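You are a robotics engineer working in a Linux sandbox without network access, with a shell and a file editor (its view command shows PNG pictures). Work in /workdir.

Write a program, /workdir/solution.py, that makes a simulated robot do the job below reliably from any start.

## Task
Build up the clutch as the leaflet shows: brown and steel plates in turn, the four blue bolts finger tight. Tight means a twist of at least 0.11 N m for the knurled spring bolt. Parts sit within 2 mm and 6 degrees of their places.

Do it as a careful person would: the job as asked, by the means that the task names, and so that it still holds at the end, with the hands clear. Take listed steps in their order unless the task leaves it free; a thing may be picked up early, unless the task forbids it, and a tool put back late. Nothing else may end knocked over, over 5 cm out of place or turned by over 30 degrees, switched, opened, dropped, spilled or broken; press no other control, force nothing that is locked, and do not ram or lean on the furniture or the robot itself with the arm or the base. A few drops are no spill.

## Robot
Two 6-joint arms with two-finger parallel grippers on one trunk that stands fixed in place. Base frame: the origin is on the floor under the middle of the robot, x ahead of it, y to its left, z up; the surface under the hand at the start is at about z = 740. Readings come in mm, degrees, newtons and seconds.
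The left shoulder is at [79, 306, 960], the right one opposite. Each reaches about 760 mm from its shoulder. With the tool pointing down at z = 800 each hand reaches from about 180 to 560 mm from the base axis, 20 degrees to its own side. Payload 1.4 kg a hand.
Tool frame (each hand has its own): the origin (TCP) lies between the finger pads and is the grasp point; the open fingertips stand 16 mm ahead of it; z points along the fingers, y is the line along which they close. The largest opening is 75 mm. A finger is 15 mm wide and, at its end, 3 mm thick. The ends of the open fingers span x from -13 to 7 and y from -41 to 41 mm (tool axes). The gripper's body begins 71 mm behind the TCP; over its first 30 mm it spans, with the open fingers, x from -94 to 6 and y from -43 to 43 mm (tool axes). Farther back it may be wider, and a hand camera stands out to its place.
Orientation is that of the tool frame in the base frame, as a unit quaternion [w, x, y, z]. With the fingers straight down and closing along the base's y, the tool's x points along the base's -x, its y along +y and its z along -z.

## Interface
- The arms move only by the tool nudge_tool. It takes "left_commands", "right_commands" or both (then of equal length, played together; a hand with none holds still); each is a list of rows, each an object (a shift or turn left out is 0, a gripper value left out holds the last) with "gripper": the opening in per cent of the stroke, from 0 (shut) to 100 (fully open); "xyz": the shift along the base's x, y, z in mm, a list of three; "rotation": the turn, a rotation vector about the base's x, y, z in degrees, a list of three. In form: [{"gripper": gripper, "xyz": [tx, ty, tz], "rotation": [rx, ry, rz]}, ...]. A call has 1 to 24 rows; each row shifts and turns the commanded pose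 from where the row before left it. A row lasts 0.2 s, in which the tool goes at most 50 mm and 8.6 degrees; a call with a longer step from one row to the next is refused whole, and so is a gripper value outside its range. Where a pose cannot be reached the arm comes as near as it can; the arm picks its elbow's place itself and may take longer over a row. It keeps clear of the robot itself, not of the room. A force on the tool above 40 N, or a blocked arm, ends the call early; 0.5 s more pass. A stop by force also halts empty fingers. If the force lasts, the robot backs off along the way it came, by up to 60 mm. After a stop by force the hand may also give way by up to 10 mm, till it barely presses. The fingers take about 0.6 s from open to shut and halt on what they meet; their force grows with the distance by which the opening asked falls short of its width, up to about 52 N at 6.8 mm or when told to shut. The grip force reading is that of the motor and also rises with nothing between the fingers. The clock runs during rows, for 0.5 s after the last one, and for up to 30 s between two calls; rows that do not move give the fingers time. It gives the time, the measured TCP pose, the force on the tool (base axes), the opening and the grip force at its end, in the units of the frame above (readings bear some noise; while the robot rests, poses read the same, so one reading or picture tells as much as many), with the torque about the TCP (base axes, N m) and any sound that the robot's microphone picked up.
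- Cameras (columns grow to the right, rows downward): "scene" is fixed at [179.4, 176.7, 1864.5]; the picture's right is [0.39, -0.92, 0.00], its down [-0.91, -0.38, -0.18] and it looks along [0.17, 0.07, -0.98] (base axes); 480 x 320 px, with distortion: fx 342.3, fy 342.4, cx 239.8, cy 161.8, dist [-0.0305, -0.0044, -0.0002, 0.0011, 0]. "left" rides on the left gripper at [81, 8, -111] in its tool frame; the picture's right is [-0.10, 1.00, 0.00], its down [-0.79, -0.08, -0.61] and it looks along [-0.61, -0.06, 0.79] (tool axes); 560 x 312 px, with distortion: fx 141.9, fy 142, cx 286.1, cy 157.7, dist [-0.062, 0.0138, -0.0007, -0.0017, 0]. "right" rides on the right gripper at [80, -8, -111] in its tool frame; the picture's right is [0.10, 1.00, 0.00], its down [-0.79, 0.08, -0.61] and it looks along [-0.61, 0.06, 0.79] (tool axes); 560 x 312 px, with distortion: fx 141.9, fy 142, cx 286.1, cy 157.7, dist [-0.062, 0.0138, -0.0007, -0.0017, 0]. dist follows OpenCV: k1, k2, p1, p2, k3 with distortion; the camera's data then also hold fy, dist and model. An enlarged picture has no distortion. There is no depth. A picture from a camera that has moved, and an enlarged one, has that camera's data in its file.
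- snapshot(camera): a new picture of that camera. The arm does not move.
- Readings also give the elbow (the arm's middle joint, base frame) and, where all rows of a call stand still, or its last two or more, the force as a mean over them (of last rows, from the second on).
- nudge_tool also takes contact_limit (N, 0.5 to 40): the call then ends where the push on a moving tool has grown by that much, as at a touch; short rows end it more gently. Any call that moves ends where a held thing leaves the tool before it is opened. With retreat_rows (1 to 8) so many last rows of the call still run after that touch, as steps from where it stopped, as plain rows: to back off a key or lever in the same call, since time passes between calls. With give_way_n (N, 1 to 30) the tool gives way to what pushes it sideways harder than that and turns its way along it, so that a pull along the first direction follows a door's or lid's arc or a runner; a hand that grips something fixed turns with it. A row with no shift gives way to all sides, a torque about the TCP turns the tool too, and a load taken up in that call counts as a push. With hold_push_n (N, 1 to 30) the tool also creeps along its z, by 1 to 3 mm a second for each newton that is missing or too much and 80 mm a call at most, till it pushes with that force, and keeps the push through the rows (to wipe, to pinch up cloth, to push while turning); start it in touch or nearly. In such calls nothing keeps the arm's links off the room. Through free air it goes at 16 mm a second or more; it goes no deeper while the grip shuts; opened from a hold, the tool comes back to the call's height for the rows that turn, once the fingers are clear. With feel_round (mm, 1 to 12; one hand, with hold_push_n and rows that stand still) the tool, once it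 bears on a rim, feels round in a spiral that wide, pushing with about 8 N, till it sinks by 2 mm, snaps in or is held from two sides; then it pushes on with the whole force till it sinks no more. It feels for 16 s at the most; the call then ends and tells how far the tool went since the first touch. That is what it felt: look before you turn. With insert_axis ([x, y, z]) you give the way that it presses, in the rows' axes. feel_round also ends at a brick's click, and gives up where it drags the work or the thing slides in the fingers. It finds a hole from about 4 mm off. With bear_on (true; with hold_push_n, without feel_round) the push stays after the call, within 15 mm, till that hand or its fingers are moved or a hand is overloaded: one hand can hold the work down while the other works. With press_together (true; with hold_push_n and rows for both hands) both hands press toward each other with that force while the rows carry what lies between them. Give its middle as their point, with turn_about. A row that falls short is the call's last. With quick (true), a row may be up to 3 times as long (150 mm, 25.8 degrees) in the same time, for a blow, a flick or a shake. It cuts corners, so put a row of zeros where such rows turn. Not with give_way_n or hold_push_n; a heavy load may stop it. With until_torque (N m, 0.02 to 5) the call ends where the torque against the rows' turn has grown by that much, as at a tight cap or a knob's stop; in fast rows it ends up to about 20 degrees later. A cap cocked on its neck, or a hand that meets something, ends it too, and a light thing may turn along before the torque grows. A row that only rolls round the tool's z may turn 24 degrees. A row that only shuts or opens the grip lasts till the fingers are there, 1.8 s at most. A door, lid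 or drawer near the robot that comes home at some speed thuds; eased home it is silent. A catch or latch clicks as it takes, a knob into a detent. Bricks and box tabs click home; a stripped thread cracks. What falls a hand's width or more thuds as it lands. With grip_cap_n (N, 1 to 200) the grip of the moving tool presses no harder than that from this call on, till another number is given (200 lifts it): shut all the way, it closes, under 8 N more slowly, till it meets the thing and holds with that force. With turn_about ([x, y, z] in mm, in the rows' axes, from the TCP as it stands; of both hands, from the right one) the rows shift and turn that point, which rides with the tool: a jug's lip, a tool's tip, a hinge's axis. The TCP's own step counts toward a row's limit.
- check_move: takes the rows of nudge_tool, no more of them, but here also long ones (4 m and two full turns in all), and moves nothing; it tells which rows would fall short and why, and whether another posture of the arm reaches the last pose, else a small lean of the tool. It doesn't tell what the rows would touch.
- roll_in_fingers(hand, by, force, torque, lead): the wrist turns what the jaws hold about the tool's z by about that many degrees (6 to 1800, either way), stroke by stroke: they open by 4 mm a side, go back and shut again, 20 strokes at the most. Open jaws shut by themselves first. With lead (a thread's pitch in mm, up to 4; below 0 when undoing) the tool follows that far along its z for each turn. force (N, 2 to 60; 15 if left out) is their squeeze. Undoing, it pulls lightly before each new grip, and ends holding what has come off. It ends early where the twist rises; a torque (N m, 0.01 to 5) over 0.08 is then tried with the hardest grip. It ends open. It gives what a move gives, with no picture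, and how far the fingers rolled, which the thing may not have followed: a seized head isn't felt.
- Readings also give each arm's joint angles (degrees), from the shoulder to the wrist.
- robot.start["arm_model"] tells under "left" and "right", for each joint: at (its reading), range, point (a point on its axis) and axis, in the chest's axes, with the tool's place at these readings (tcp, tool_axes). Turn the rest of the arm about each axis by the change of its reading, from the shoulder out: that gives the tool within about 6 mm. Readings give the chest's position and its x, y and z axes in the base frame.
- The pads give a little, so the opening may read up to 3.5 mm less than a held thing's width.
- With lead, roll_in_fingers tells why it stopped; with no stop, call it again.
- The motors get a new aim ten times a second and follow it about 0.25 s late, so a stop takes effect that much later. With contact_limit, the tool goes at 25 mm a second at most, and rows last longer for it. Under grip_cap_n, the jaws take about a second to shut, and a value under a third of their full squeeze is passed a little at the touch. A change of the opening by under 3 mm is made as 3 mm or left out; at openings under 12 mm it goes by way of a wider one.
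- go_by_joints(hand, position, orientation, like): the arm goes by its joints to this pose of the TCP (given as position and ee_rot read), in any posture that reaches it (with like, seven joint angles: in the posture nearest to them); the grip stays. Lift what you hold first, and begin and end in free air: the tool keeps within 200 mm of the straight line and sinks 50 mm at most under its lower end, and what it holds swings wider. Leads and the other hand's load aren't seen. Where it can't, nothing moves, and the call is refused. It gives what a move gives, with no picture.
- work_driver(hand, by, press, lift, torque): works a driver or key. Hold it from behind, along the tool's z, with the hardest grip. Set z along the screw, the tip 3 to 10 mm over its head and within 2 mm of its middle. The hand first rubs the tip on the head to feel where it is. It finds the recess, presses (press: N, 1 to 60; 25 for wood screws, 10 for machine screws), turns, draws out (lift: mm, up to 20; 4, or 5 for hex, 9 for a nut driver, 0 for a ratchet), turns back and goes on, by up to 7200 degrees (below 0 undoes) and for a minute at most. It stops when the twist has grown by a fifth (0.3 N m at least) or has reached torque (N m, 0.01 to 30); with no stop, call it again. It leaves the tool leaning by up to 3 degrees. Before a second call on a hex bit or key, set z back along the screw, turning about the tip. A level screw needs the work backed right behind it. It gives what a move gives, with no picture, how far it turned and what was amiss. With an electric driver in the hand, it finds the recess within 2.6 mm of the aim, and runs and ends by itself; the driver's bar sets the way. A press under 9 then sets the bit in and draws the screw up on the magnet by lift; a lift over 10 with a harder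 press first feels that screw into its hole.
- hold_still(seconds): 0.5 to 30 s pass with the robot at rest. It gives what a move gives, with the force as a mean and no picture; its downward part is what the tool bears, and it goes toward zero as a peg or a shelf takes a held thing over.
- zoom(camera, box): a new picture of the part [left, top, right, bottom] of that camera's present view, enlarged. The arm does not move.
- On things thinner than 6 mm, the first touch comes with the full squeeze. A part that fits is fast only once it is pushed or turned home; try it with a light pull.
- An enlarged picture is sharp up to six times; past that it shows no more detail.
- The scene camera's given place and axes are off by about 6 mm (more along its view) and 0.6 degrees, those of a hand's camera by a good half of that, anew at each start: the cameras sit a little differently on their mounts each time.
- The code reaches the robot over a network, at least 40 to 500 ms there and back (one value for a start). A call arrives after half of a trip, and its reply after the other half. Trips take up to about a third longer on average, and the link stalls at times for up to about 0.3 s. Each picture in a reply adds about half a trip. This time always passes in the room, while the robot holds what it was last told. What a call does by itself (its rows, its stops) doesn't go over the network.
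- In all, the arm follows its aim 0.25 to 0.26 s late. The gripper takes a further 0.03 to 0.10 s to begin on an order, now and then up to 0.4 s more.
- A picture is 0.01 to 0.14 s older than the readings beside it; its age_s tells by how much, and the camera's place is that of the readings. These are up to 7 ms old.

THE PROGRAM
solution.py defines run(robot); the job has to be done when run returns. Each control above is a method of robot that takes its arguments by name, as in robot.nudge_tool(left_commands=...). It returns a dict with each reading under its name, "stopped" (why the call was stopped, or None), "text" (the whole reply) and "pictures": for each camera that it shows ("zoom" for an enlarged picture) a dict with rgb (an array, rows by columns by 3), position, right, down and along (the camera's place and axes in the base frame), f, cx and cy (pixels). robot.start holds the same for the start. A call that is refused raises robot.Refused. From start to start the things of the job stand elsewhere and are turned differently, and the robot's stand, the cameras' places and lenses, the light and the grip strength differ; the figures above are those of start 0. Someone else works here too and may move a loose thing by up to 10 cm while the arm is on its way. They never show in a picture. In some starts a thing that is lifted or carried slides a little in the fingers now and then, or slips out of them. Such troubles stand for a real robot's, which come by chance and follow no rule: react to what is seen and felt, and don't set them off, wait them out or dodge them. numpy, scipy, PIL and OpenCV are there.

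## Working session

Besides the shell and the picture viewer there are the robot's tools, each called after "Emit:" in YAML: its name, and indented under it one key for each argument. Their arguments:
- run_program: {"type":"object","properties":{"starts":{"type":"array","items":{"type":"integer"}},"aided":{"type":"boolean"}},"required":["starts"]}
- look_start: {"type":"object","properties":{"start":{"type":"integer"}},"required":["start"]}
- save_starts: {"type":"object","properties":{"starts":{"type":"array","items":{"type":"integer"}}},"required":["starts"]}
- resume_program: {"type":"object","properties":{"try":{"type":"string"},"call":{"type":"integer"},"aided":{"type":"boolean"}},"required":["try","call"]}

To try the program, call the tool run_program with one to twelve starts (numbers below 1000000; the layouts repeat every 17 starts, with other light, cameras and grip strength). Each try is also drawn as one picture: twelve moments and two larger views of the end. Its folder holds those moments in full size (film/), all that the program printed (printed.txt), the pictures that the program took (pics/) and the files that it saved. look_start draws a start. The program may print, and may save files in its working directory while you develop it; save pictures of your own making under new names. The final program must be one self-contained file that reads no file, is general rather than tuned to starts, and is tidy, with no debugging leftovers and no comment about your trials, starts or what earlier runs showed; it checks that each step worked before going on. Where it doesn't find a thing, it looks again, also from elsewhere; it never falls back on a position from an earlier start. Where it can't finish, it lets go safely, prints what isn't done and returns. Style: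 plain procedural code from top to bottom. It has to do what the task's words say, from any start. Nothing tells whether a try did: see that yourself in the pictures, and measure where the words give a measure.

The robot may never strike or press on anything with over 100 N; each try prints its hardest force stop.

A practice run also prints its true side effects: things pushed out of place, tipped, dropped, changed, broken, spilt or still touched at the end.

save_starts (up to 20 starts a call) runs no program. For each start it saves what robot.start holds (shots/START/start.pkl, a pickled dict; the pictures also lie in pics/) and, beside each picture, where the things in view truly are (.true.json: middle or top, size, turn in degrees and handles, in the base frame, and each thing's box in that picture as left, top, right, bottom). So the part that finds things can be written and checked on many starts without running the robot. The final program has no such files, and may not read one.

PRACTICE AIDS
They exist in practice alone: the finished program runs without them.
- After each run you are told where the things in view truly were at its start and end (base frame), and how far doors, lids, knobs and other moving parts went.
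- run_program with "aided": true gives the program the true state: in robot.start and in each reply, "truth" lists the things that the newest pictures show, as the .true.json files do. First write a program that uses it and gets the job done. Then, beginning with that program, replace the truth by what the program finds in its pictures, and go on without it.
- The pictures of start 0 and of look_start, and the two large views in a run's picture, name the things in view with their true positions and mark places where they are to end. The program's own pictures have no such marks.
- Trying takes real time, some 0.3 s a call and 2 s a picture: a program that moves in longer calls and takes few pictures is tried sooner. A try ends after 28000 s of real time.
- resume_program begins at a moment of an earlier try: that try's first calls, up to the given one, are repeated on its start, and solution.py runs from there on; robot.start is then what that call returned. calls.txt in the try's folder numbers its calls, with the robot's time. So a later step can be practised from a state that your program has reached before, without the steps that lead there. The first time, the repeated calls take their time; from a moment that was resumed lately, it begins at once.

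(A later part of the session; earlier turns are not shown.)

```bash
cd /workdir && ls && ls src && wc -l src/*.py && cat final.sh build.sh
```

```text
build.sh
explore_lib.py
final.sh
old
pics
runs
shots
solution.py
src
start0
tools
a_geom.py
b_edges.py
c_arm.py
d_shapes.py
e_motion.py
f_look.py
g_find.py
ga_fallen.py
h_handle.py
ha_seat.py
i_bolts.py
j_main.py
z_dev.py
    86 src/a_geom.py
   262 src/b_edges.py
    47 src/c_arm.py
   294 src/d_shapes.py
   175 src/e_motion.py
   103 src/f_look.py
   279 src/g_find.py
   156 src/ga_fallen.py
   612 src/h_handle.py
   102 src/ha_seat.py
   164 src/i_bolts.py
   107 src/j_main.py
    64 src/z_dev.py
  2451 total
#!/bin/bash
# builds the clean program from src (no dev hooks)
cd /workdir; cat $(ls src/[a-y]*_*.py | LC_ALL=C sort) | grep -vE '^\s*(say|draw|trouble_hook|done_hook)\(' > /tmp/final.py; python3 tools/lint.py /tmp/final.py
#!/bin/bash
# usage: build.sh extra files...  (concatenates $(ls src/[a-y]*_*.py | LC_ALL=C sort), dev hooks and the given files into solution.py)
cd /workdir; cat $(ls src/[a-y]*_*.py | LC_ALL=C sort) src/z_dev.py "$@" > solution.py; python3 -c "import ast;ast.parse(open('solution.py').read())"
```

```bash
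cd /workdir && ./final.sh; wc /tmp/final.py; sed -n 1,620p /tmp/final.py
```

```text
unused globals []
unused local brown_shape {'eye'}
unused local rough_brown_shape {'eye'}
unused local steel_shape {'eye'}
longest line 120 lines 2353
  2353  15751 120791 /tmp/final.py
"""Builds up the clutch: seven plates, push rod, pusher, bearing, washer, pressure plate, four springs and four bolts.

Things are found by fitting their outlines to enlarged pictures.  The left hand (the builder) sets each part and steers
by its own camera, as the arm's readings are off by millimetres; the right hand (the helper) brings nearer what lies too
far away.  A step is done when a picture shows the part on its seat, and for a bolt when the wrist has twice felt it
tight.  After a slip or a stop the part is looked for and the step is taken up again.
"""
from functools import partial

import cv2
import numpy as np
from scipy.linalg import block_diag
from scipy.spatial.transform import Rotation


# ---------------------------------------------------------------- geometry

def rot(axis, degrees):
    """Rotation matrix about the x, y or z axis (0, 1, 2)."""
    c, s = np.cos(np.radians(degrees)), np.sin(np.radians(degrees))
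    i, j = (axis + 1) % 3, (axis + 2) % 3
    R = np.eye(3)
    R[i, i], R[i, j], R[j, i], R[j, j] = c, -s, s, c
    return R


def frame(position=(0, 0, 0), R=None):
    T = np.eye(4)
    T[:3, 3] = position
    if R is not None:
        T[:3, :3] = R
    return T


def inv(T):
    return frame(-T[:3, :3].T @ T[:3, 3], T[:3, :3].T)


def apply(T, points):
    return np.asarray(points, float) @ T[:3, :3].T + T[:3, 3]


def exp6(v):
    """Frame of a shift (mm) and a rotation vector (degrees)."""
    return frame(v[:3], cv2.Rodrigues(np.radians(np.asarray(v[3:], float)))[0])


def log6(T):
    return np.r_[T[:3, 3], Rotation.from_matrix(T[:3, :3]).as_rotvec(degrees=True)]


def flat(x, y, z, yaw=0.0):
    return frame((x, y, z), rot(2, yaw))


def yaw_of(T):
    return np.degrees(np.arctan2(T[1, 0] - T[0, 1], T[0, 0] + T[1, 1]))


def tilt_of(T):
    return float(np.degrees(np.arccos(np.clip(T[2, 2], -1, 1))))


def with_tilt(T, up, tilt):
    """The pose, turned about its origin till its z makes this angle with `up`."""
    across = np.cross(up, T[:3, 2])
    sine = np.linalg.norm(across)
    turn = (tilt - np.degrees(np.arctan2(sine, up @ T[:3, 2]))) * across / max(1e-9, sine)
    return frame(T[:3, 3], exp6(np.r_[0, 0, 0, turn])[:3, :3] @ T[:3, :3])


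def angle_between(A, B):
    return float(np.degrees(np.arccos(np.clip((np.sum(A[:3, :3] * B[:3, :3]) - 1) / 2, -1, 1))))


def apart(A, B):
    """The level distance between two poses."""
    return float(np.linalg.norm((A - B)[:2, 3]))


def wrap(angle, period=360.0):
    return (angle + period / 2) % period - period / 2


def polar(radius, degrees, z=0.0):
    return np.array([radius * np.cos(np.radians(degrees)), radius * np.sin(np.radians(degrees)), z])


# ---------------------------------------------------------------- fitting shapes to pictures
# An edge sample is a row: point (3), tangent (3), colour weights (3).  The weighted colour is
# higher on the tangent's left as seen from outside; weights of zero accept any contrast.

LIGHT = np.array([1.0, 1.0, 1.0]) / 3
RED = np.array([1.0, -0.6, -0.4])
BLUE = np.array([-0.7, -0.3, 1.0])
NOT_GREEN = np.array([0.6, -1.0, 0.4])
BROWN = np.array([1.0, -1.4, 0.3])
GREEN = -NOT_GREEN
WARM = np.array([1.0, -0.2, -0.1])
BRASS = np.array([1.0, -0.8, -0.2])
PALE = np.array([0.0, 0.0, 1.0])
ANY = np.zeros(3)


def arc(radius, z, colour, centre=(0, 0), start=0.0, end=360.0, step=1.5):
    """Samples of a level arc; the colour is higher inside it."""
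    count = max(2, int(np.radians(end - start) * radius / step))
    a = np.radians(start + (np.arange(count) + 0.5) / count * (end - start))
    c, s, zero = np.cos(a), np.sin(a), np.zeros(count)
    return np.c_[centre[0] + radius * c, centre[1] + radius * s, zero + z, -s, c, zero, np.tile(colour, (count, 1))]


def line(a, b, colour, step=1.5):
    a, b = np.asarray(a, float), np.asarray(b, float)
    length = np.linalg.norm(b - a)
    count = max(1, int(round(length / step)))
    along = (np.arange(count)[:, None] + 0.5) / count
    return np.c_[a + along * (b - a), np.tile((b - a) / length, (count, 1)), np.tile(colour, (count, 1))]


def repeated(edges, count, first=0.0):
    """The samples, repeated evenly round the z axis."""
    turns = [rot(2, first + 360.0 * i / count).T for i in range(count)]
    return np.vstack([np.c_[edges[:, :3] @ R, edges[:, 3:6] @ R, edges[:, 6:]] for R in turns])


def bearing_of(eye, centre=(0, 0)):
    return np.degrees(np.arctan2(eye[1] - centre[1], eye[0] - centre[0]))


def flanks(radius, low, high, colour, eye, centre=(0, 0), step=1.0):
    """The two outline edges of an upright cylinder seen from the eye; the colour is higher inside."""
    middle = np.array([centre[0], centre[1], 0.0])
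    half = np.degrees(np.arccos(min(1.0, radius / max(1e-6, np.hypot(*(eye[:2] - middle[:2]))))))
    a = bearing_of(eye, centre)
    return np.vstack([line(middle + polar(radius, side, start), middle + polar(radius, side, end), colour, step)
                      for side, start, end in ((a + half, low, high), (a - half, high, low))])


def near_arc(radius, z, colour, eye, centre=(0, 0), half=70.0, step=1.0):
    a = bearing_of(eye, centre)
    return arc(radius, z, colour, centre, a - half, a + half, step)


def far_arc(radius, z, colour, eye, centre=(0, 0), half=90.0, step=1.0):
    a = bearing_of(eye, centre) + 180
    return arc(radius, z, colour, centre, a - half, a + half, step)


def behind_tube(points, eye, outer, low, high, inner=0.0, centre=(0, 0)):
    """Which points are hidden from the eye by an upright tube or cylinder."""
    ray = eye - points
    start = points[:, :2] - centre
    rise = np.where(np.abs(ray[:, 2]) < 1e-6, 1e-6, ray[:, 2])
    t0, t1 = (low - points[:, 2]) / rise, (high - points[:, 2]) / rise
    first = np.maximum(np.minimum(t0, t1), 1.2 / np.linalg.norm(ray, axis=1))
    last = np.minimum(np.maximum(t0, t1), 1.0)
    nearest = np.clip(-(start * ray[:, :2]).sum(1) / np.maximum((ray[:, :2] ** 2).sum(1), 1e-9), first, last)
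    least, at_first, at_last = [np.linalg.norm(start + t[:, None] * ray[:, :2], axis=1) for t in (nearest, first, last)]
    return (first < last) & (least < outer) & (np.maximum(at_first, at_last) > inner)


def behind_solids(points, eye, solids):
    """Which points are hidden from the eye by upright tubes, each (centre, inner, outer, low, high)."""
    covered = np.zeros(len(points), bool)
    for centre, inner, outer, low, high in solids:
        covered |= behind_tube(points, eye, outer + 0.5, low, high, inner - 0.5, centre)
    return covered


# A view is an undistorted picture: its image, focal length, centre, the camera's pose, and a test for covered points.

def softened(rgb):
    return cv2.GaussianBlur(np.asarray(rgb, np.float32), (0, 0), 0.7)


def project(view, points):
    seen = apply(inv(view["camera"]), points)
    return seen[..., :2] / np.maximum(seen[..., 2:], 1.0) * view["f"] + view["centre"]


def ray_of(view, pixel):
    ray = view["camera"][:3, :3] @ np.r_[(pixel - view["centre"]) / view["f"], 1.0]
    return ray / np.linalg.norm(ray)


def sample(image, pixels):
    shape = pixels.shape[:-1]
    grid = pixels.reshape(shape[0], -1, 2).astype(np.float32)
    return cv2.remap(image, grid, None, cv2.INTER_LINEAR, borderMode=cv2.BORDER_REPLICATE).reshape(*shape, -1)


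def in_picture(view, pixels, margin=3):
    height, width = view["image"].shape[:2]
    return (pixels > margin).all(-1) & (pixels[..., 0] < width - 1 - margin) & (pixels[..., 1] < height - 1 - margin)


def close_up(view, point, half, detail):
    """What lies within `half` mm of a point, as a camera turned toward it would show it with `detail` mm to a pixel."""
    toward = apply(inv(view["camera"]), point)
    distance = np.linalg.norm(toward)
    R = Rotation.align_vectors([toward], [[0, 0, 1]])[0].as_matrix()
    size, fine = int(2 * half / detail), int(np.ceil(0.8 * detail * view["f"] / toward[2].clip(0.3 * distance)))
    lenses = [np.array([[f, 0, u], [0, f, v], [0, 0, 1]]) for f, (u, v) in
              ((view["f"], view["centre"]), (fine * distance / detail, [(size * fine - 1) / 2] * 2))]
    image = cv2.warpPerspective(view["image"], lenses[0] @ R @ np.linalg.inv(lenses[1]), (size * fine,) * 2,
                                flags=cv2.INTER_LINEAR | cv2.WARP_INVERSE_MAP, borderMode=cv2.BORDER_REPLICATE)
    return {"image": softened(cv2.resize(image, (size, size), interpolation=cv2.INTER_AREA)), "f": distance / detail,
            "centre": np.full(2, (size - 1) / 2), "camera": view["camera"] @ frame(R=R), "hidden": view["hidden"],
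            "slopes": {}}


def visible(view, shape, T):
    """The samples of a shape at T that nothing covers.  shape(eye) gives them all, for an eye in the shape's frame."""
    edges = shape(apply(inv(T), view["camera"][:3, 3]))
    return edges[~view["hidden"](apply(T, edges[:, :3]))]


def edges_in_view(view, T, edges):
    """The samples that fall into the picture, with their pixels and normals."""
    points = apply(T, edges[:, :3])
    pixels, depth = project(view, points), apply(inv(view["camera"]), points)[:, 2]
    tangent = project(view, points + 0.1 * edges[:, 3:6] @ T[:3, :3].T) - pixels
    length = np.linalg.norm(tangent, axis=1)
    keep = in_picture(view, pixels) & (depth > 20) & (length * depth > 0.02 * view["f"])
    tangent = tangent[keep] / length[keep, None]
    return edges[keep], pixels[keep], np.c_[tangent[:, 1], -tangent[:, 0]]


def match_edges(view, pixels, normals, colours, reach):
    """For each sample, the offset along its normal to the best edge within reach, and that edge's strength."""
    steps = np.arange(-np.ceil(reach) - 2, np.ceil(reach) + 3)
    along = np.c_[-normals[:, 1], normals[:, 0]]
    where = pixels[:, None] + steps[None, :, None] * normals[:, None]
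    profile = sum(sample(view["image"], where + k * along[:, None]) for k in (-1.2, 0.0, 1.2)) / 3
    slope = (profile[:, 2:] - profile[:, :-2]) / 2
    signed = np.abs(colours).sum(1) > 0
    response = np.where(signed[:, None], (slope * colours[:, None]).sum(2), np.linalg.norm(slope, axis=2) / 1.7)
    before, at, after = response[:, :-2], response[:, 1:-1], response[:, 2:]
    strength = at / (profile[:, 2:-2].mean(2) + 25)
    peak = (at >= before) & (at > after) & (strength > 0.008)
    rating = np.where(peak, np.sqrt(np.maximum(strength, 0)) * np.exp(-0.5 * (steps[2:-2] / (0.75 * reach)) ** 2), 0)
    rows, best = np.arange(len(pixels)), rating.argmax(1)
    b, m, a = before[rows, best], at[rows, best], after[rows, best]
    offset = steps[2:-2][best] + np.clip(0.5 * (b - a) / np.minimum(b - 2 * m + a, -1e-6), -0.5, 0.5)
    return offset, np.where(rating[rows, best] > 0, strength[rows, best], 0.0)


def fit_edges(view, edges, T, spread, reaches, expected):
    """Moves the pose T till the samples lie on the picture's edges, looking less far (in pixels) in each round.
    It is drawn toward `expected`, with `spread` as its standard deviations or its information matrix.
    Gives the pose and the share of samples that met an edge."""
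    prior = np.diag(1.0 / np.asarray(spread, float) ** 2) if np.ndim(spread) == 1 else spread
    for reach in reaches:
        shown, pixels, normals = edges_in_view(view, T, edges)
        if len(shown) < 25:
            return T, 0.0
        offset, strength = match_edges(view, pixels, normals, shown[:, 6:], reach)
        seen = inv(view["camera"]) @ T
        points = apply(seen, shown[:, :3])
        outward = (normals * points[:, :2]).sum(1) / points[:, 2]
        pull = (np.c_[normals, -outward] * view["f"] / points[:, 2:]) @ seen[:3, :3]
        rows = np.c_[pull, np.radians(np.cross(shown[:, :3], pull))]
        drift, step = log6(inv(expected) @ T), np.zeros(6)
        for width in (1.2 * reach, 0.8 * reach, max(1.2, 0.5 * reach)):
            weight = np.minimum(strength / 0.03, 1.0) * np.maximum(0, 1 - ((offset - rows @ step) / width) ** 2) ** 2
            weight /= max(1.0, 0.5 * reach) ** 2
            step = np.linalg.solve(rows.T @ (rows * weight[:, None]) + prior,
                                   rows.T @ (weight * offset) - prior @ drift)
        T = T @ exp6(step)
    close = np.abs(offset - rows @ step) < np.maximum(1.0, 0.22 * view["f"] / points[:, 2])
    return T, float(((strength > 0) & close).mean())


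def resting(T, shift, tilt, turn):
    """Information matrix of a part that rests at T, from how far it may shift, tilt, and turn on its floor."""
    across = np.cross(T[2, :3], [0, 0, 1])
    tipping = np.outer(across, across) / (across @ across) if np.linalg.norm(across) > 0.3 else np.diag([1.0, 1.0, 0.0])
    return block_diag(np.eye(3) / shift ** 2, tipping / tilt ** 2 + (np.eye(3) - tipping) / turn ** 2)


def slope_maps(view, colour, blur):
    """Softened and evened gradients of one colour weighting, kept with the view."""
    key = (tuple(colour), blur)
    if key not in view["slopes"]:
        weights = colour if colour.any() else LIGHT
        plain = cv2.GaussianBlur(view["image"] @ weights.astype(np.float32), (0, 0), blur)
        level = cv2.GaussianBlur(view["image"] @ LIGHT.astype(np.float32), (0, 0), 2 * blur) + 25
        gx, gy = [cv2.Sobel(plain, cv2.CV_32F, *d, scale=blur / 8) / level for d in ((1, 0), (0, 1))]
        size = np.hypot(gx, gy) + 0.03
        view["slopes"][key] = (gx / size, gy / size)
    return view["slopes"][key]


def shifted_poses(view, edges, T, radius, count=2, blur=2.0):
    """Slides the samples over the picture by up to `radius` pixels; gives the best (likeness, pose) pairs."""
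    edges, pixels, normals = edges_in_view(view, T, edges)
    if len(edges) < 25:
        return []
    chosen = np.linspace(0, len(edges) - 1, min(len(edges), 220)).astype(int)
    step = max(1, int(round(blur)))
    radius = int(radius) // step * step
    likeness = np.zeros((2 * radius // step + 1,) * 2, np.float32)
    padded = {}
    for (u, v), (nx, ny), colour in zip(np.round(pixels[chosen]).astype(int), normals[chosen].tolist(),
                                        map(tuple, edges[chosen, 6:])):
        if colour not in padded:
            padded[colour] = [np.pad(g, radius) for g in slope_maps(view, np.array(colour), blur)]
        gx, gy = [g[v:v + 2 * radius + 1:step, u:u + 2 * radius + 1:step] for g in padded[colour]]
        response = gx * nx + gy * ny
        likeness += response * np.abs(response) if any(colour) else 0.6 * response ** 2
    peaks = np.argwhere(likeness >= cv2.dilate(likeness, np.ones((5, 5), np.uint8)))
    middle, eye = apply(T, edges[:, :3].mean(0)), view["camera"][:3, 3]
    poses = []
    for row, column in peaks[np.argsort(-likeness[tuple(peaks.T)])[:count]]:
        ray = ray_of(view, project(view, middle) + np.array([column, row]) * step - radius)
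        poses.append((float(likeness[row, column]) / len(chosen),
                      frame(eye + ray * np.linalg.norm(middle - eye) - middle) @ T))
    return poses


def refit(view, shape, guess, spread, expected=None, first=(12, 9, 6, 5)):
    """The shape's pose near the guess, and the share of its outline that was seen there."""
    T, expected = guess, guess if expected is None else expected
    for reaches in (first, (4, 3, 2, 2)):
        T, share = fit_edges(view, visible(view, shape, T), T, spread, reaches, expected)
    return T, share


def search(view, shape, guess, spread, radius, yaws=(0,), enough=1.0, expected=None, deep=True):
    """Like refit, for a shape that may be `radius` mm off the guess, also in depth, and turned by any of the yaws."""
    best, wide = refit(view, shape, guess, spread, expected), radius > 12
    for again in range(1 + wide):
        if best[1] >= enough:
            break
        start = best[0] if again else guess
        sight = start[:3, 3] - view["camera"][:3, 3]
        distance = np.linalg.norm(sight)
        found = []
        for yaw in yaws:
            for farther in range(-10 - 10 * wide, 11 + 10 * wide, 10) if deep and distance < 400 else (0,):
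                T = frame(sight / distance * farther) @ start @ flat(0, 0, 0, yaw)
                found += shifted_poses(view, visible(view, shape, T), T, min(150, radius * view["f"] / distance))
        for _, T in sorted(found, key=lambda pair: -pair[0])[:4]:
            if best[1] < enough:
                best = max(best, refit(view, shape, T, spread, expected, (9, 6, 5) if wide else (6, 5)),
                           key=lambda fit: fit[1])
    return best


# ---------------------------------------------------------------- the arm's kinematics

SIDE = {"left": 1.0, "right": -1.0}
BUILDER, HELPER = "left", "right"
OTHER = {BUILDER: HELPER, HELPER: BUILDER}
TCP = np.array([44.1, 0.0, 166.5])
FOREARM = np.hypot(245.0, 60.0)


def shoulder(hand):
    return np.array([60.0, 300.0 * SIDE[hand], 960.4])


def distance_from(hand, T):
    return np.linalg.norm(T[:2, 3] - shoulder(hand)[:2])


def forward(hand, q):
    s = SIDE[hand]
    R = rot(2, -s * q[0])
    p = shoulder(hand) + R @ [20.0, 0, 0]
    for angle, link in zip(q[1:4], ([0, 0, 264.0], [-60.0, 0, 245.0], [0, 0, 74.2])):
        R = R @ rot(1, angle)
        p = p + R @ link
    R = R @ rot(0, -s * (q[4] - 90)) @ rot(2, -s * q[5])
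    return frame(p + R @ TCP, R)


def inverse(hand, T):
    """Joint angles for a tool pose, or None beyond the arm's length."""
    s = SIDE[hand]
    wrist = T[:3, 3] - T[:3, :3] @ TCP - shoulder(hand)
    heading = np.degrees(np.arctan2(wrist[1], wrist[0]))
    R = rot(2, -heading) @ T[:3, :3]
    pitch = np.degrees(np.arctan2(R[0, 2], R[2, 2])) % 360
    sideways = np.degrees(np.arcsin(np.clip(-R[1, 2], -1, 1)))
    roll = np.degrees(np.arctan2(R[1, 0], R[1, 1]))
    x, _, z = rot(2, -heading) @ wrist - rot(1, pitch) @ [0, 0, 74.2] - [20.0, 0, 0]
    cosine = (x * x + z * z - 264.0 ** 2 - FOREARM ** 2) / (2 * 264.0 * FOREARM)
    if abs(cosine) > 1:
        return None
    bend = np.arccos(cosine)
    upper = np.degrees(np.arctan2(x, z) - np.arctan2(FOREARM * np.sin(bend), 264.0 + FOREARM * np.cos(bend)))
    elbow = np.degrees(bend + np.arctan2(60.0, 245.0))
    return np.array([-s * heading, upper, elbow, pitch - upper - elbow, 90 - s * sideways, -s * roll])


# ---------------------------------------------------------------- the parts' shapes (mm)
# A part's frame has z along its axis and its origin at its lowest point; a bolt's is under its head.

TABLE = 740.0
POSTS = [polar(27.0, a)[:2] for a in (45, 135, 225, 315)]
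POST_TOP, HUB_TOP, RIM_TOP, NUT_TOP = 66.0, 50.1, 54.0, 36.0

RIM_HALF = np.vstack([line([65.6, 1, RIM_TOP], [64.11, 14.1, RIM_TOP], LIGHT),
                      line([63.85, 15.09, RIM_TOP], [61.9, 14.65, RIM_TOP], LIGHT, 0.65),
                      line([61.87, 13.6, RIM_TOP], [63.24, 1, RIM_TOP], LIGHT)])
BASKET_RIM = repeated(np.vstack([RIM_HALF, RIM_HALF * [1, -1, 1, -1, 1, -1, 1, 1, 1]]), 8, 22.5)
BASKET_HUB = np.vstack([arc(40.0, HUB_TOP, -LIGHT), repeated(arc(43.65, HUB_TOP, LIGHT, start=11, end=19), 12)])
BASKET_SOLIDS = [((0, 0), 63, 65.5, 10, RIM_TOP), ((0, 0), 40, 43.5, 20, HUB_TOP), ((0, 0), 0, 11.5, 20, NUT_TOP)]
BASKET_SOLIDS += [(centre, 0, 5, 20, POST_TOP - 0.6) for centre in POSTS]
BROWN_PLATE = np.vstack([repeated(np.vstack([arc(59.3, 3, BROWN, start=2, end=13, step=4),
                                             arc(47.56, 3, -BROWN, start=2, end=13, step=4),
                                             line([48, 0.86, 3], [57, 0.86, 3], BROWN, 4.5),
                                             line([57, -0.86, 3], [48, -0.86, 3], BROWN, 4.5)]), 24),
                         repeated(np.vstack([line([65, -5, 3], [65, 5, 3], PALE),
                                             line([60, -6, 3], [64.3, -6, 3], PALE, 0.8),
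                                             line([64.3, 6, 3], [60, 6, 3], PALE, 0.8)]), 8)])
STEEL_PLATE = np.vstack([arc(59, 2, LIGHT, step=2),
                         repeated(np.vstack([arc(45.87, 2, -LIGHT, start=6, end=24),
                                             line([43.27, 2.4, 2], [43.27, -2.4, 2], LIGHT),
                                             line([43.4, -3.13, 2], [45.2, -3.13, 2], LIGHT, 0.6),
                                             line([45.2, 3.13, 2], [43.4, 3.13, 2], LIGHT, 0.6)]), 12)])


def moved(edges, T):
    return np.c_[apply(T, edges[:, :3]), edges[:, 3:6] @ T[:3, :3].T, edges[:, 6:]]


def placed(shape, T, eye):
    """Edge samples of a shape that stands at T."""
    return moved(shape(apply(inv(T), eye)), T)


def post_top(eye, centre):
    return np.vstack([far_arc(3.02, 65.52, -LIGHT, eye, centre, step=0.8),
                      near_arc(3.17, POST_TOP, -LIGHT, eye, centre, 40, 0.8),
                      far_arc(4.8, POST_TOP, LIGHT, eye, centre, 40, 0.8),
                      near_arc(5.03, 65.6, LIGHT, eye, centre, 90)])


def basket_shape(eye, solids=BASKET_SOLIDS, tops=()):
    """What shows of the basket with these solids in it, and of the parts on top, each a shape and its pose."""
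    edges = np.vstack([BASKET_RIM, BASKET_HUB] + [post_top(eye, centre) for centre in POSTS]
                      + [placed(shape, T, eye) for shape, T in tops])
    return edges[~behind_solids(edges[:, :3], eye, solids)]


def brown_shape(eye):
    return BROWN_PLATE


def rough_brown_shape(eye):
    return np.vstack([arc(59.6, 3, BROWN, step=3), arc(47.3, 3, -BROWN, step=3)])


def steel_shape(eye):
    return STEEL_PLATE


def red_shape(eye):
    edges = np.vstack([far_arc(58, 20, RED, eye, half=95, step=2), near_arc(58, 20, LIGHT, eye, half=70, step=2),
                       repeated(arc(9.38, 20, -LIGHT, (27, 0)), 4, 45)])
    edges = edges[~behind_tube(edges[:, :3], eye, 13, 20, 35)]
    return np.vstack([edges, arc(6.66, 33.8, -LIGHT, step=1), near_arc(11.9, 33.8, LIGHT, eye),
                      far_arc(11.9, 33.8, ANY, eye), flanks(11.9, 21, 33, ANY, eye)])


def rod_shape(eye):
    return np.vstack([arc(3.12, 36, LIGHT, step=0.5), flanks(4.0, 1.5, 34, ANY, eye, step=0.7),
                      near_arc(4.0, 0.9, ANY, eye, step=0.4)])


def standing_rod_shape(eye):
    return np.vstack([arc(3.12, 36, LIGHT, step=0.5), flanks(4.0, 16, 34, NOT_GREEN, eye, step=0.7),
                      near_arc(7.71, 13.6, LIGHT, eye), flanks(7.84, 1, 11, -LIGHT, eye),
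                      near_arc(7.84, 0.25, -LIGHT, eye, half=80)])


def pusher_shape(eye, against=ANY):
    flange = np.vstack([far_arc(12.77, 8.91, against, eye), near_arc(12.77, 6.34, against, eye, half=85),
                        near_arc(12.57, 8.91, LIGHT, eye, half=60)])
    foot = np.vstack([near_arc(8.39, 0.17, against, eye, half=85, step=0.7),
                      flanks(8.39, 0.8, 5, against, eye, step=0.7)])
    return np.vstack([flange[~behind_tube(flange[:, :3], eye, 6.8, 9, 21.5)],
                      foot[~behind_tube(foot[:, :3], eye, 13.6, 6.4, 9.2)],
                      near_arc(4.31, 20.97, LIGHT, eye, half=110, step=0.7), near_arc(5.72, 19.4, LIGHT, eye, step=0.7),
                      flanks(5.72, 10, 18.5, -LIGHT, eye, step=0.7),
                      near_arc(5.72, 8.94, -LIGHT, eye, half=80, step=0.7)])


def standing_pusher_shape(eye):
    return pusher_shape(eye, NOT_GREEN)


def ring_shape(eye, top, on_tray):
    """A small flat ring.  From low down only its face stands out, without the chamfers."""
    if eye[2] < 0.55 * np.hypot(*eye[:2]):
        face = [arc(12.62, top, WARM, step=1), near_arc(6.7, top, -WARM, eye, half=90)]
        return np.vstack(face + [flanks(13, 0.3, top - 0.3, NOT_GREEN, eye, step=0.12)] * on_tray)
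    if on_tray:
        return np.vstack([far_arc(12.97, top - 0.2, NOT_GREEN, eye), near_arc(12.97, 0.3, NOT_GREEN, eye, half=85),
                          near_arc(6.35, top - 0.2, -NOT_GREEN, eye, half=85)])
    return np.vstack([far_arc(12.77, top + 0.1, WARM, eye), near_arc(12.77, top - 0.2, WARM, eye, half=85),
                      near_arc(6.45, top, -WARM, eye, half=85)])


def bearing_shape(eye):
    return ring_shape(eye, 2.0, False)


def lying_bearing_shape(eye):
    """From low down its bright chamfer makes the face look too wide, so the wall and the foot count most."""
    if eye[2] >= 0.55 * np.hypot(*eye[:2]):
        return bearing_shape(eye)
    return np.vstack([near_arc(12.7, 1.9, WARM, eye, half=60, step=1.5), far_arc(12.9, 2.0, WARM, eye, half=88),
                      near_arc(12.9, 0.1, BRASS, eye, half=88), near_arc(6.6, 2.0, -WARM, eye, half=60, step=1.5),
                      flanks(13, 0.3, 1.8, BRASS, eye, step=0.06)])


def washer_shape(eye):
    return ring_shape(eye, 1.5, False)


def lying_washer_shape(eye):
    return ring_shape(eye, 1.5, True)


def spring_shape(eye, lying=False):
    """Both edges of the lit side of the wire, where no nearer coil covers them."""
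    turns = np.arange(0.5, 252) / 36
    angle = 2 * np.pi * turns
    wire = np.c_[7.21 * np.cos(angle), 7.21 * np.sin(angle), np.interp(turns, [0, 1, 6, 7], [1.73, 4.27, 27.32, 29.6])]
    tangent = np.c_[-np.sin(angle), np.cos(angle), np.full(len(angle), 0.09)]
    distance = np.linalg.norm(wire - eye, axis=1)
    sight = (wire - eye) / distance[:, None]
    across = np.cross(sight, tangent)
    size = np.linalg.norm(across, axis=1)
    nearer_coil = (np.abs(angle[:, None] - angle) > 1.2) & (distance < distance[:, None])
    edges = []
    for side in (1, -1):
        outward = side * across / size[:, None]
        beside = wire + outward - eye
        beside /= np.linalg.norm(beside, axis=1)[:, None]
        gap = np.sqrt(np.maximum(0, 1 - (beside @ sight.T) ** 2)) * distance
        clear = ~((gap < 1.4) & nearer_coil).any(1) & (size > 0.5)
        edge = wire + (0.8 if lying else 0.63 + 0.46 * outward[:, 2:] - 0.25 * outward[:, 2:] ** 2) * outward
        edges.append(np.c_[edge, side * tangent, np.tile(PALE if lying else LIGHT, (len(wire), 1))][clear])
    return np.vstack(edges)


def bolt_shape(eye):
    return np.vstack([near_arc(8.89, 10.8, LIGHT, eye, half=80), far_arc(9.19, 10.8, BLUE, eye, half=60),
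                      near_arc(9.83, -0.1, BLUE, eye, half=80), flanks(9.83, 1.5, 9.5, BLUE, eye, step=0.7)])


def turned_shape(eye, solids, colours):
    """The outline of coaxial cylinders, seen from any side.  Edges in front of the part itself take any contrast."""
    edges = []
    for (_, _, radius, low, high), colour in zip(solids, colours):
        near = np.degrees(np.arccos(radius / max(radius, np.hypot(*eye[:2]))))
        edges.append(flanks(radius, low + 0.8, high - 0.8, colour, eye))
        for z, outward in ((low, -1), (high, 1)):
            side = np.sign(eye[2] - z)
            rim, half = (far_arc, 180 - near) if side == outward else (near_arc, near)
            edges.append(rim(radius - 0.3, z - 0.2 * outward, side * colour, eye, half=half, step=radius / 12))
    edges = np.vstack(edges)
    cores = [(centre, 0, radius - 1.3, low + 0.4, high - 0.4) for centre, _, radius, low, high in solids]
    edges[behind_solids(edges[:, :3], 2 * edges[:, :3] - eye, cores), 6:] = ANY
    return edges[~behind_solids(edges[:, :3], eye, cores)]


def tray_outline(half_length, half_width, low, high, colour, eye):
    """A tray with rounded corners: its foot on the sides that face the eye, its rim on the others."""
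    sides = []
    for k, (a, b) in enumerate([(half_length, half_width), (half_width, half_length)] * 2):
        side = np.vstack([line([a, 12.8 - b, 0], [a, b - 12.8, 0], colour, 2.0),
                          arc(12.8, 0, colour, (a - 12.8, b - 12.8), 0, 90, 2.0)])
        sides.append(moved(side, flat(0, 0, 0, 90 * k)))
    edges = np.vstack(sides)
    edges[:, 2] = np.where(((eye - edges[:, :3])[:, :2] * np.c_[edges[:, 4], -edges[:, 3]]).sum(1) > 0, low, high)
    return edges


def green_tray_shape(eye):
    return tray_outline(69.8, 109.6, 2.07, 11.13, GREEN, eye)


def near_tray_shape(eye):
    """Faint colour weights keep the shading inside the tray from counting as its outline."""
    return tray_outline(69.8, 109.6, 2.07, 11.13, 0.35 * GREEN, eye)


FINGER_END = 16.0
FINGER_DEPTHS = [-71.0, -28.0, -12.0, 0.0, 16.0]
FINGER_THICKNESS = [26.0, 13.8, 7.3, 5.4, 2.4]
FINGER_BACK = [-70.0, -38.0, -26.0, -16.0, -5.5]
FINGER_FRONT = 6.5


def finger_shape(opening):
    """Outline of the open fingers as their own camera sees it, in the tool frame."""
    y = opening / 2
    one = np.vstack([line((6.3, y + 0.8, 16), (6.3, y + 1.6, 16), LIGHT, 0.12),
                     line((6.92, y + 2.56, 14.5), (6.46, y + 5.4, 0), LIGHT, 0.9),
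                     line((6.85, y + 7.34, -12), (7.06, y + 13.84, -28), LIGHT, 1.0),
                     line((-27.3, y, -14), (-18.5, y, 0), LIGHT, 1.4)])
    return np.vstack([one, one * [1, -1, 1, -1, 1, -1, 1, 1, 1]])


def in_fingers(points, opening, margin=0.0):
    """Which points of the tool frame lie inside a finger."""
    x, beyond, z = points[..., 0], np.abs(points[..., 1]) - opening / 2, points[..., 2]
    return ((z < FINGER_END + margin) & (beyond > -margin)
            & (beyond < np.interp(z, FINGER_DEPTHS, FINGER_THICKNESS) + margin) & (x < FINGER_FRONT + margin)
            & (x > np.interp(z, FINGER_DEPTHS, FINGER_BACK) - margin))


# ---------------------------------------------------------------- the parts and how they are held
#   shape, bare, rough  its edges where it is laid out, anywhere else, and for a first search
```

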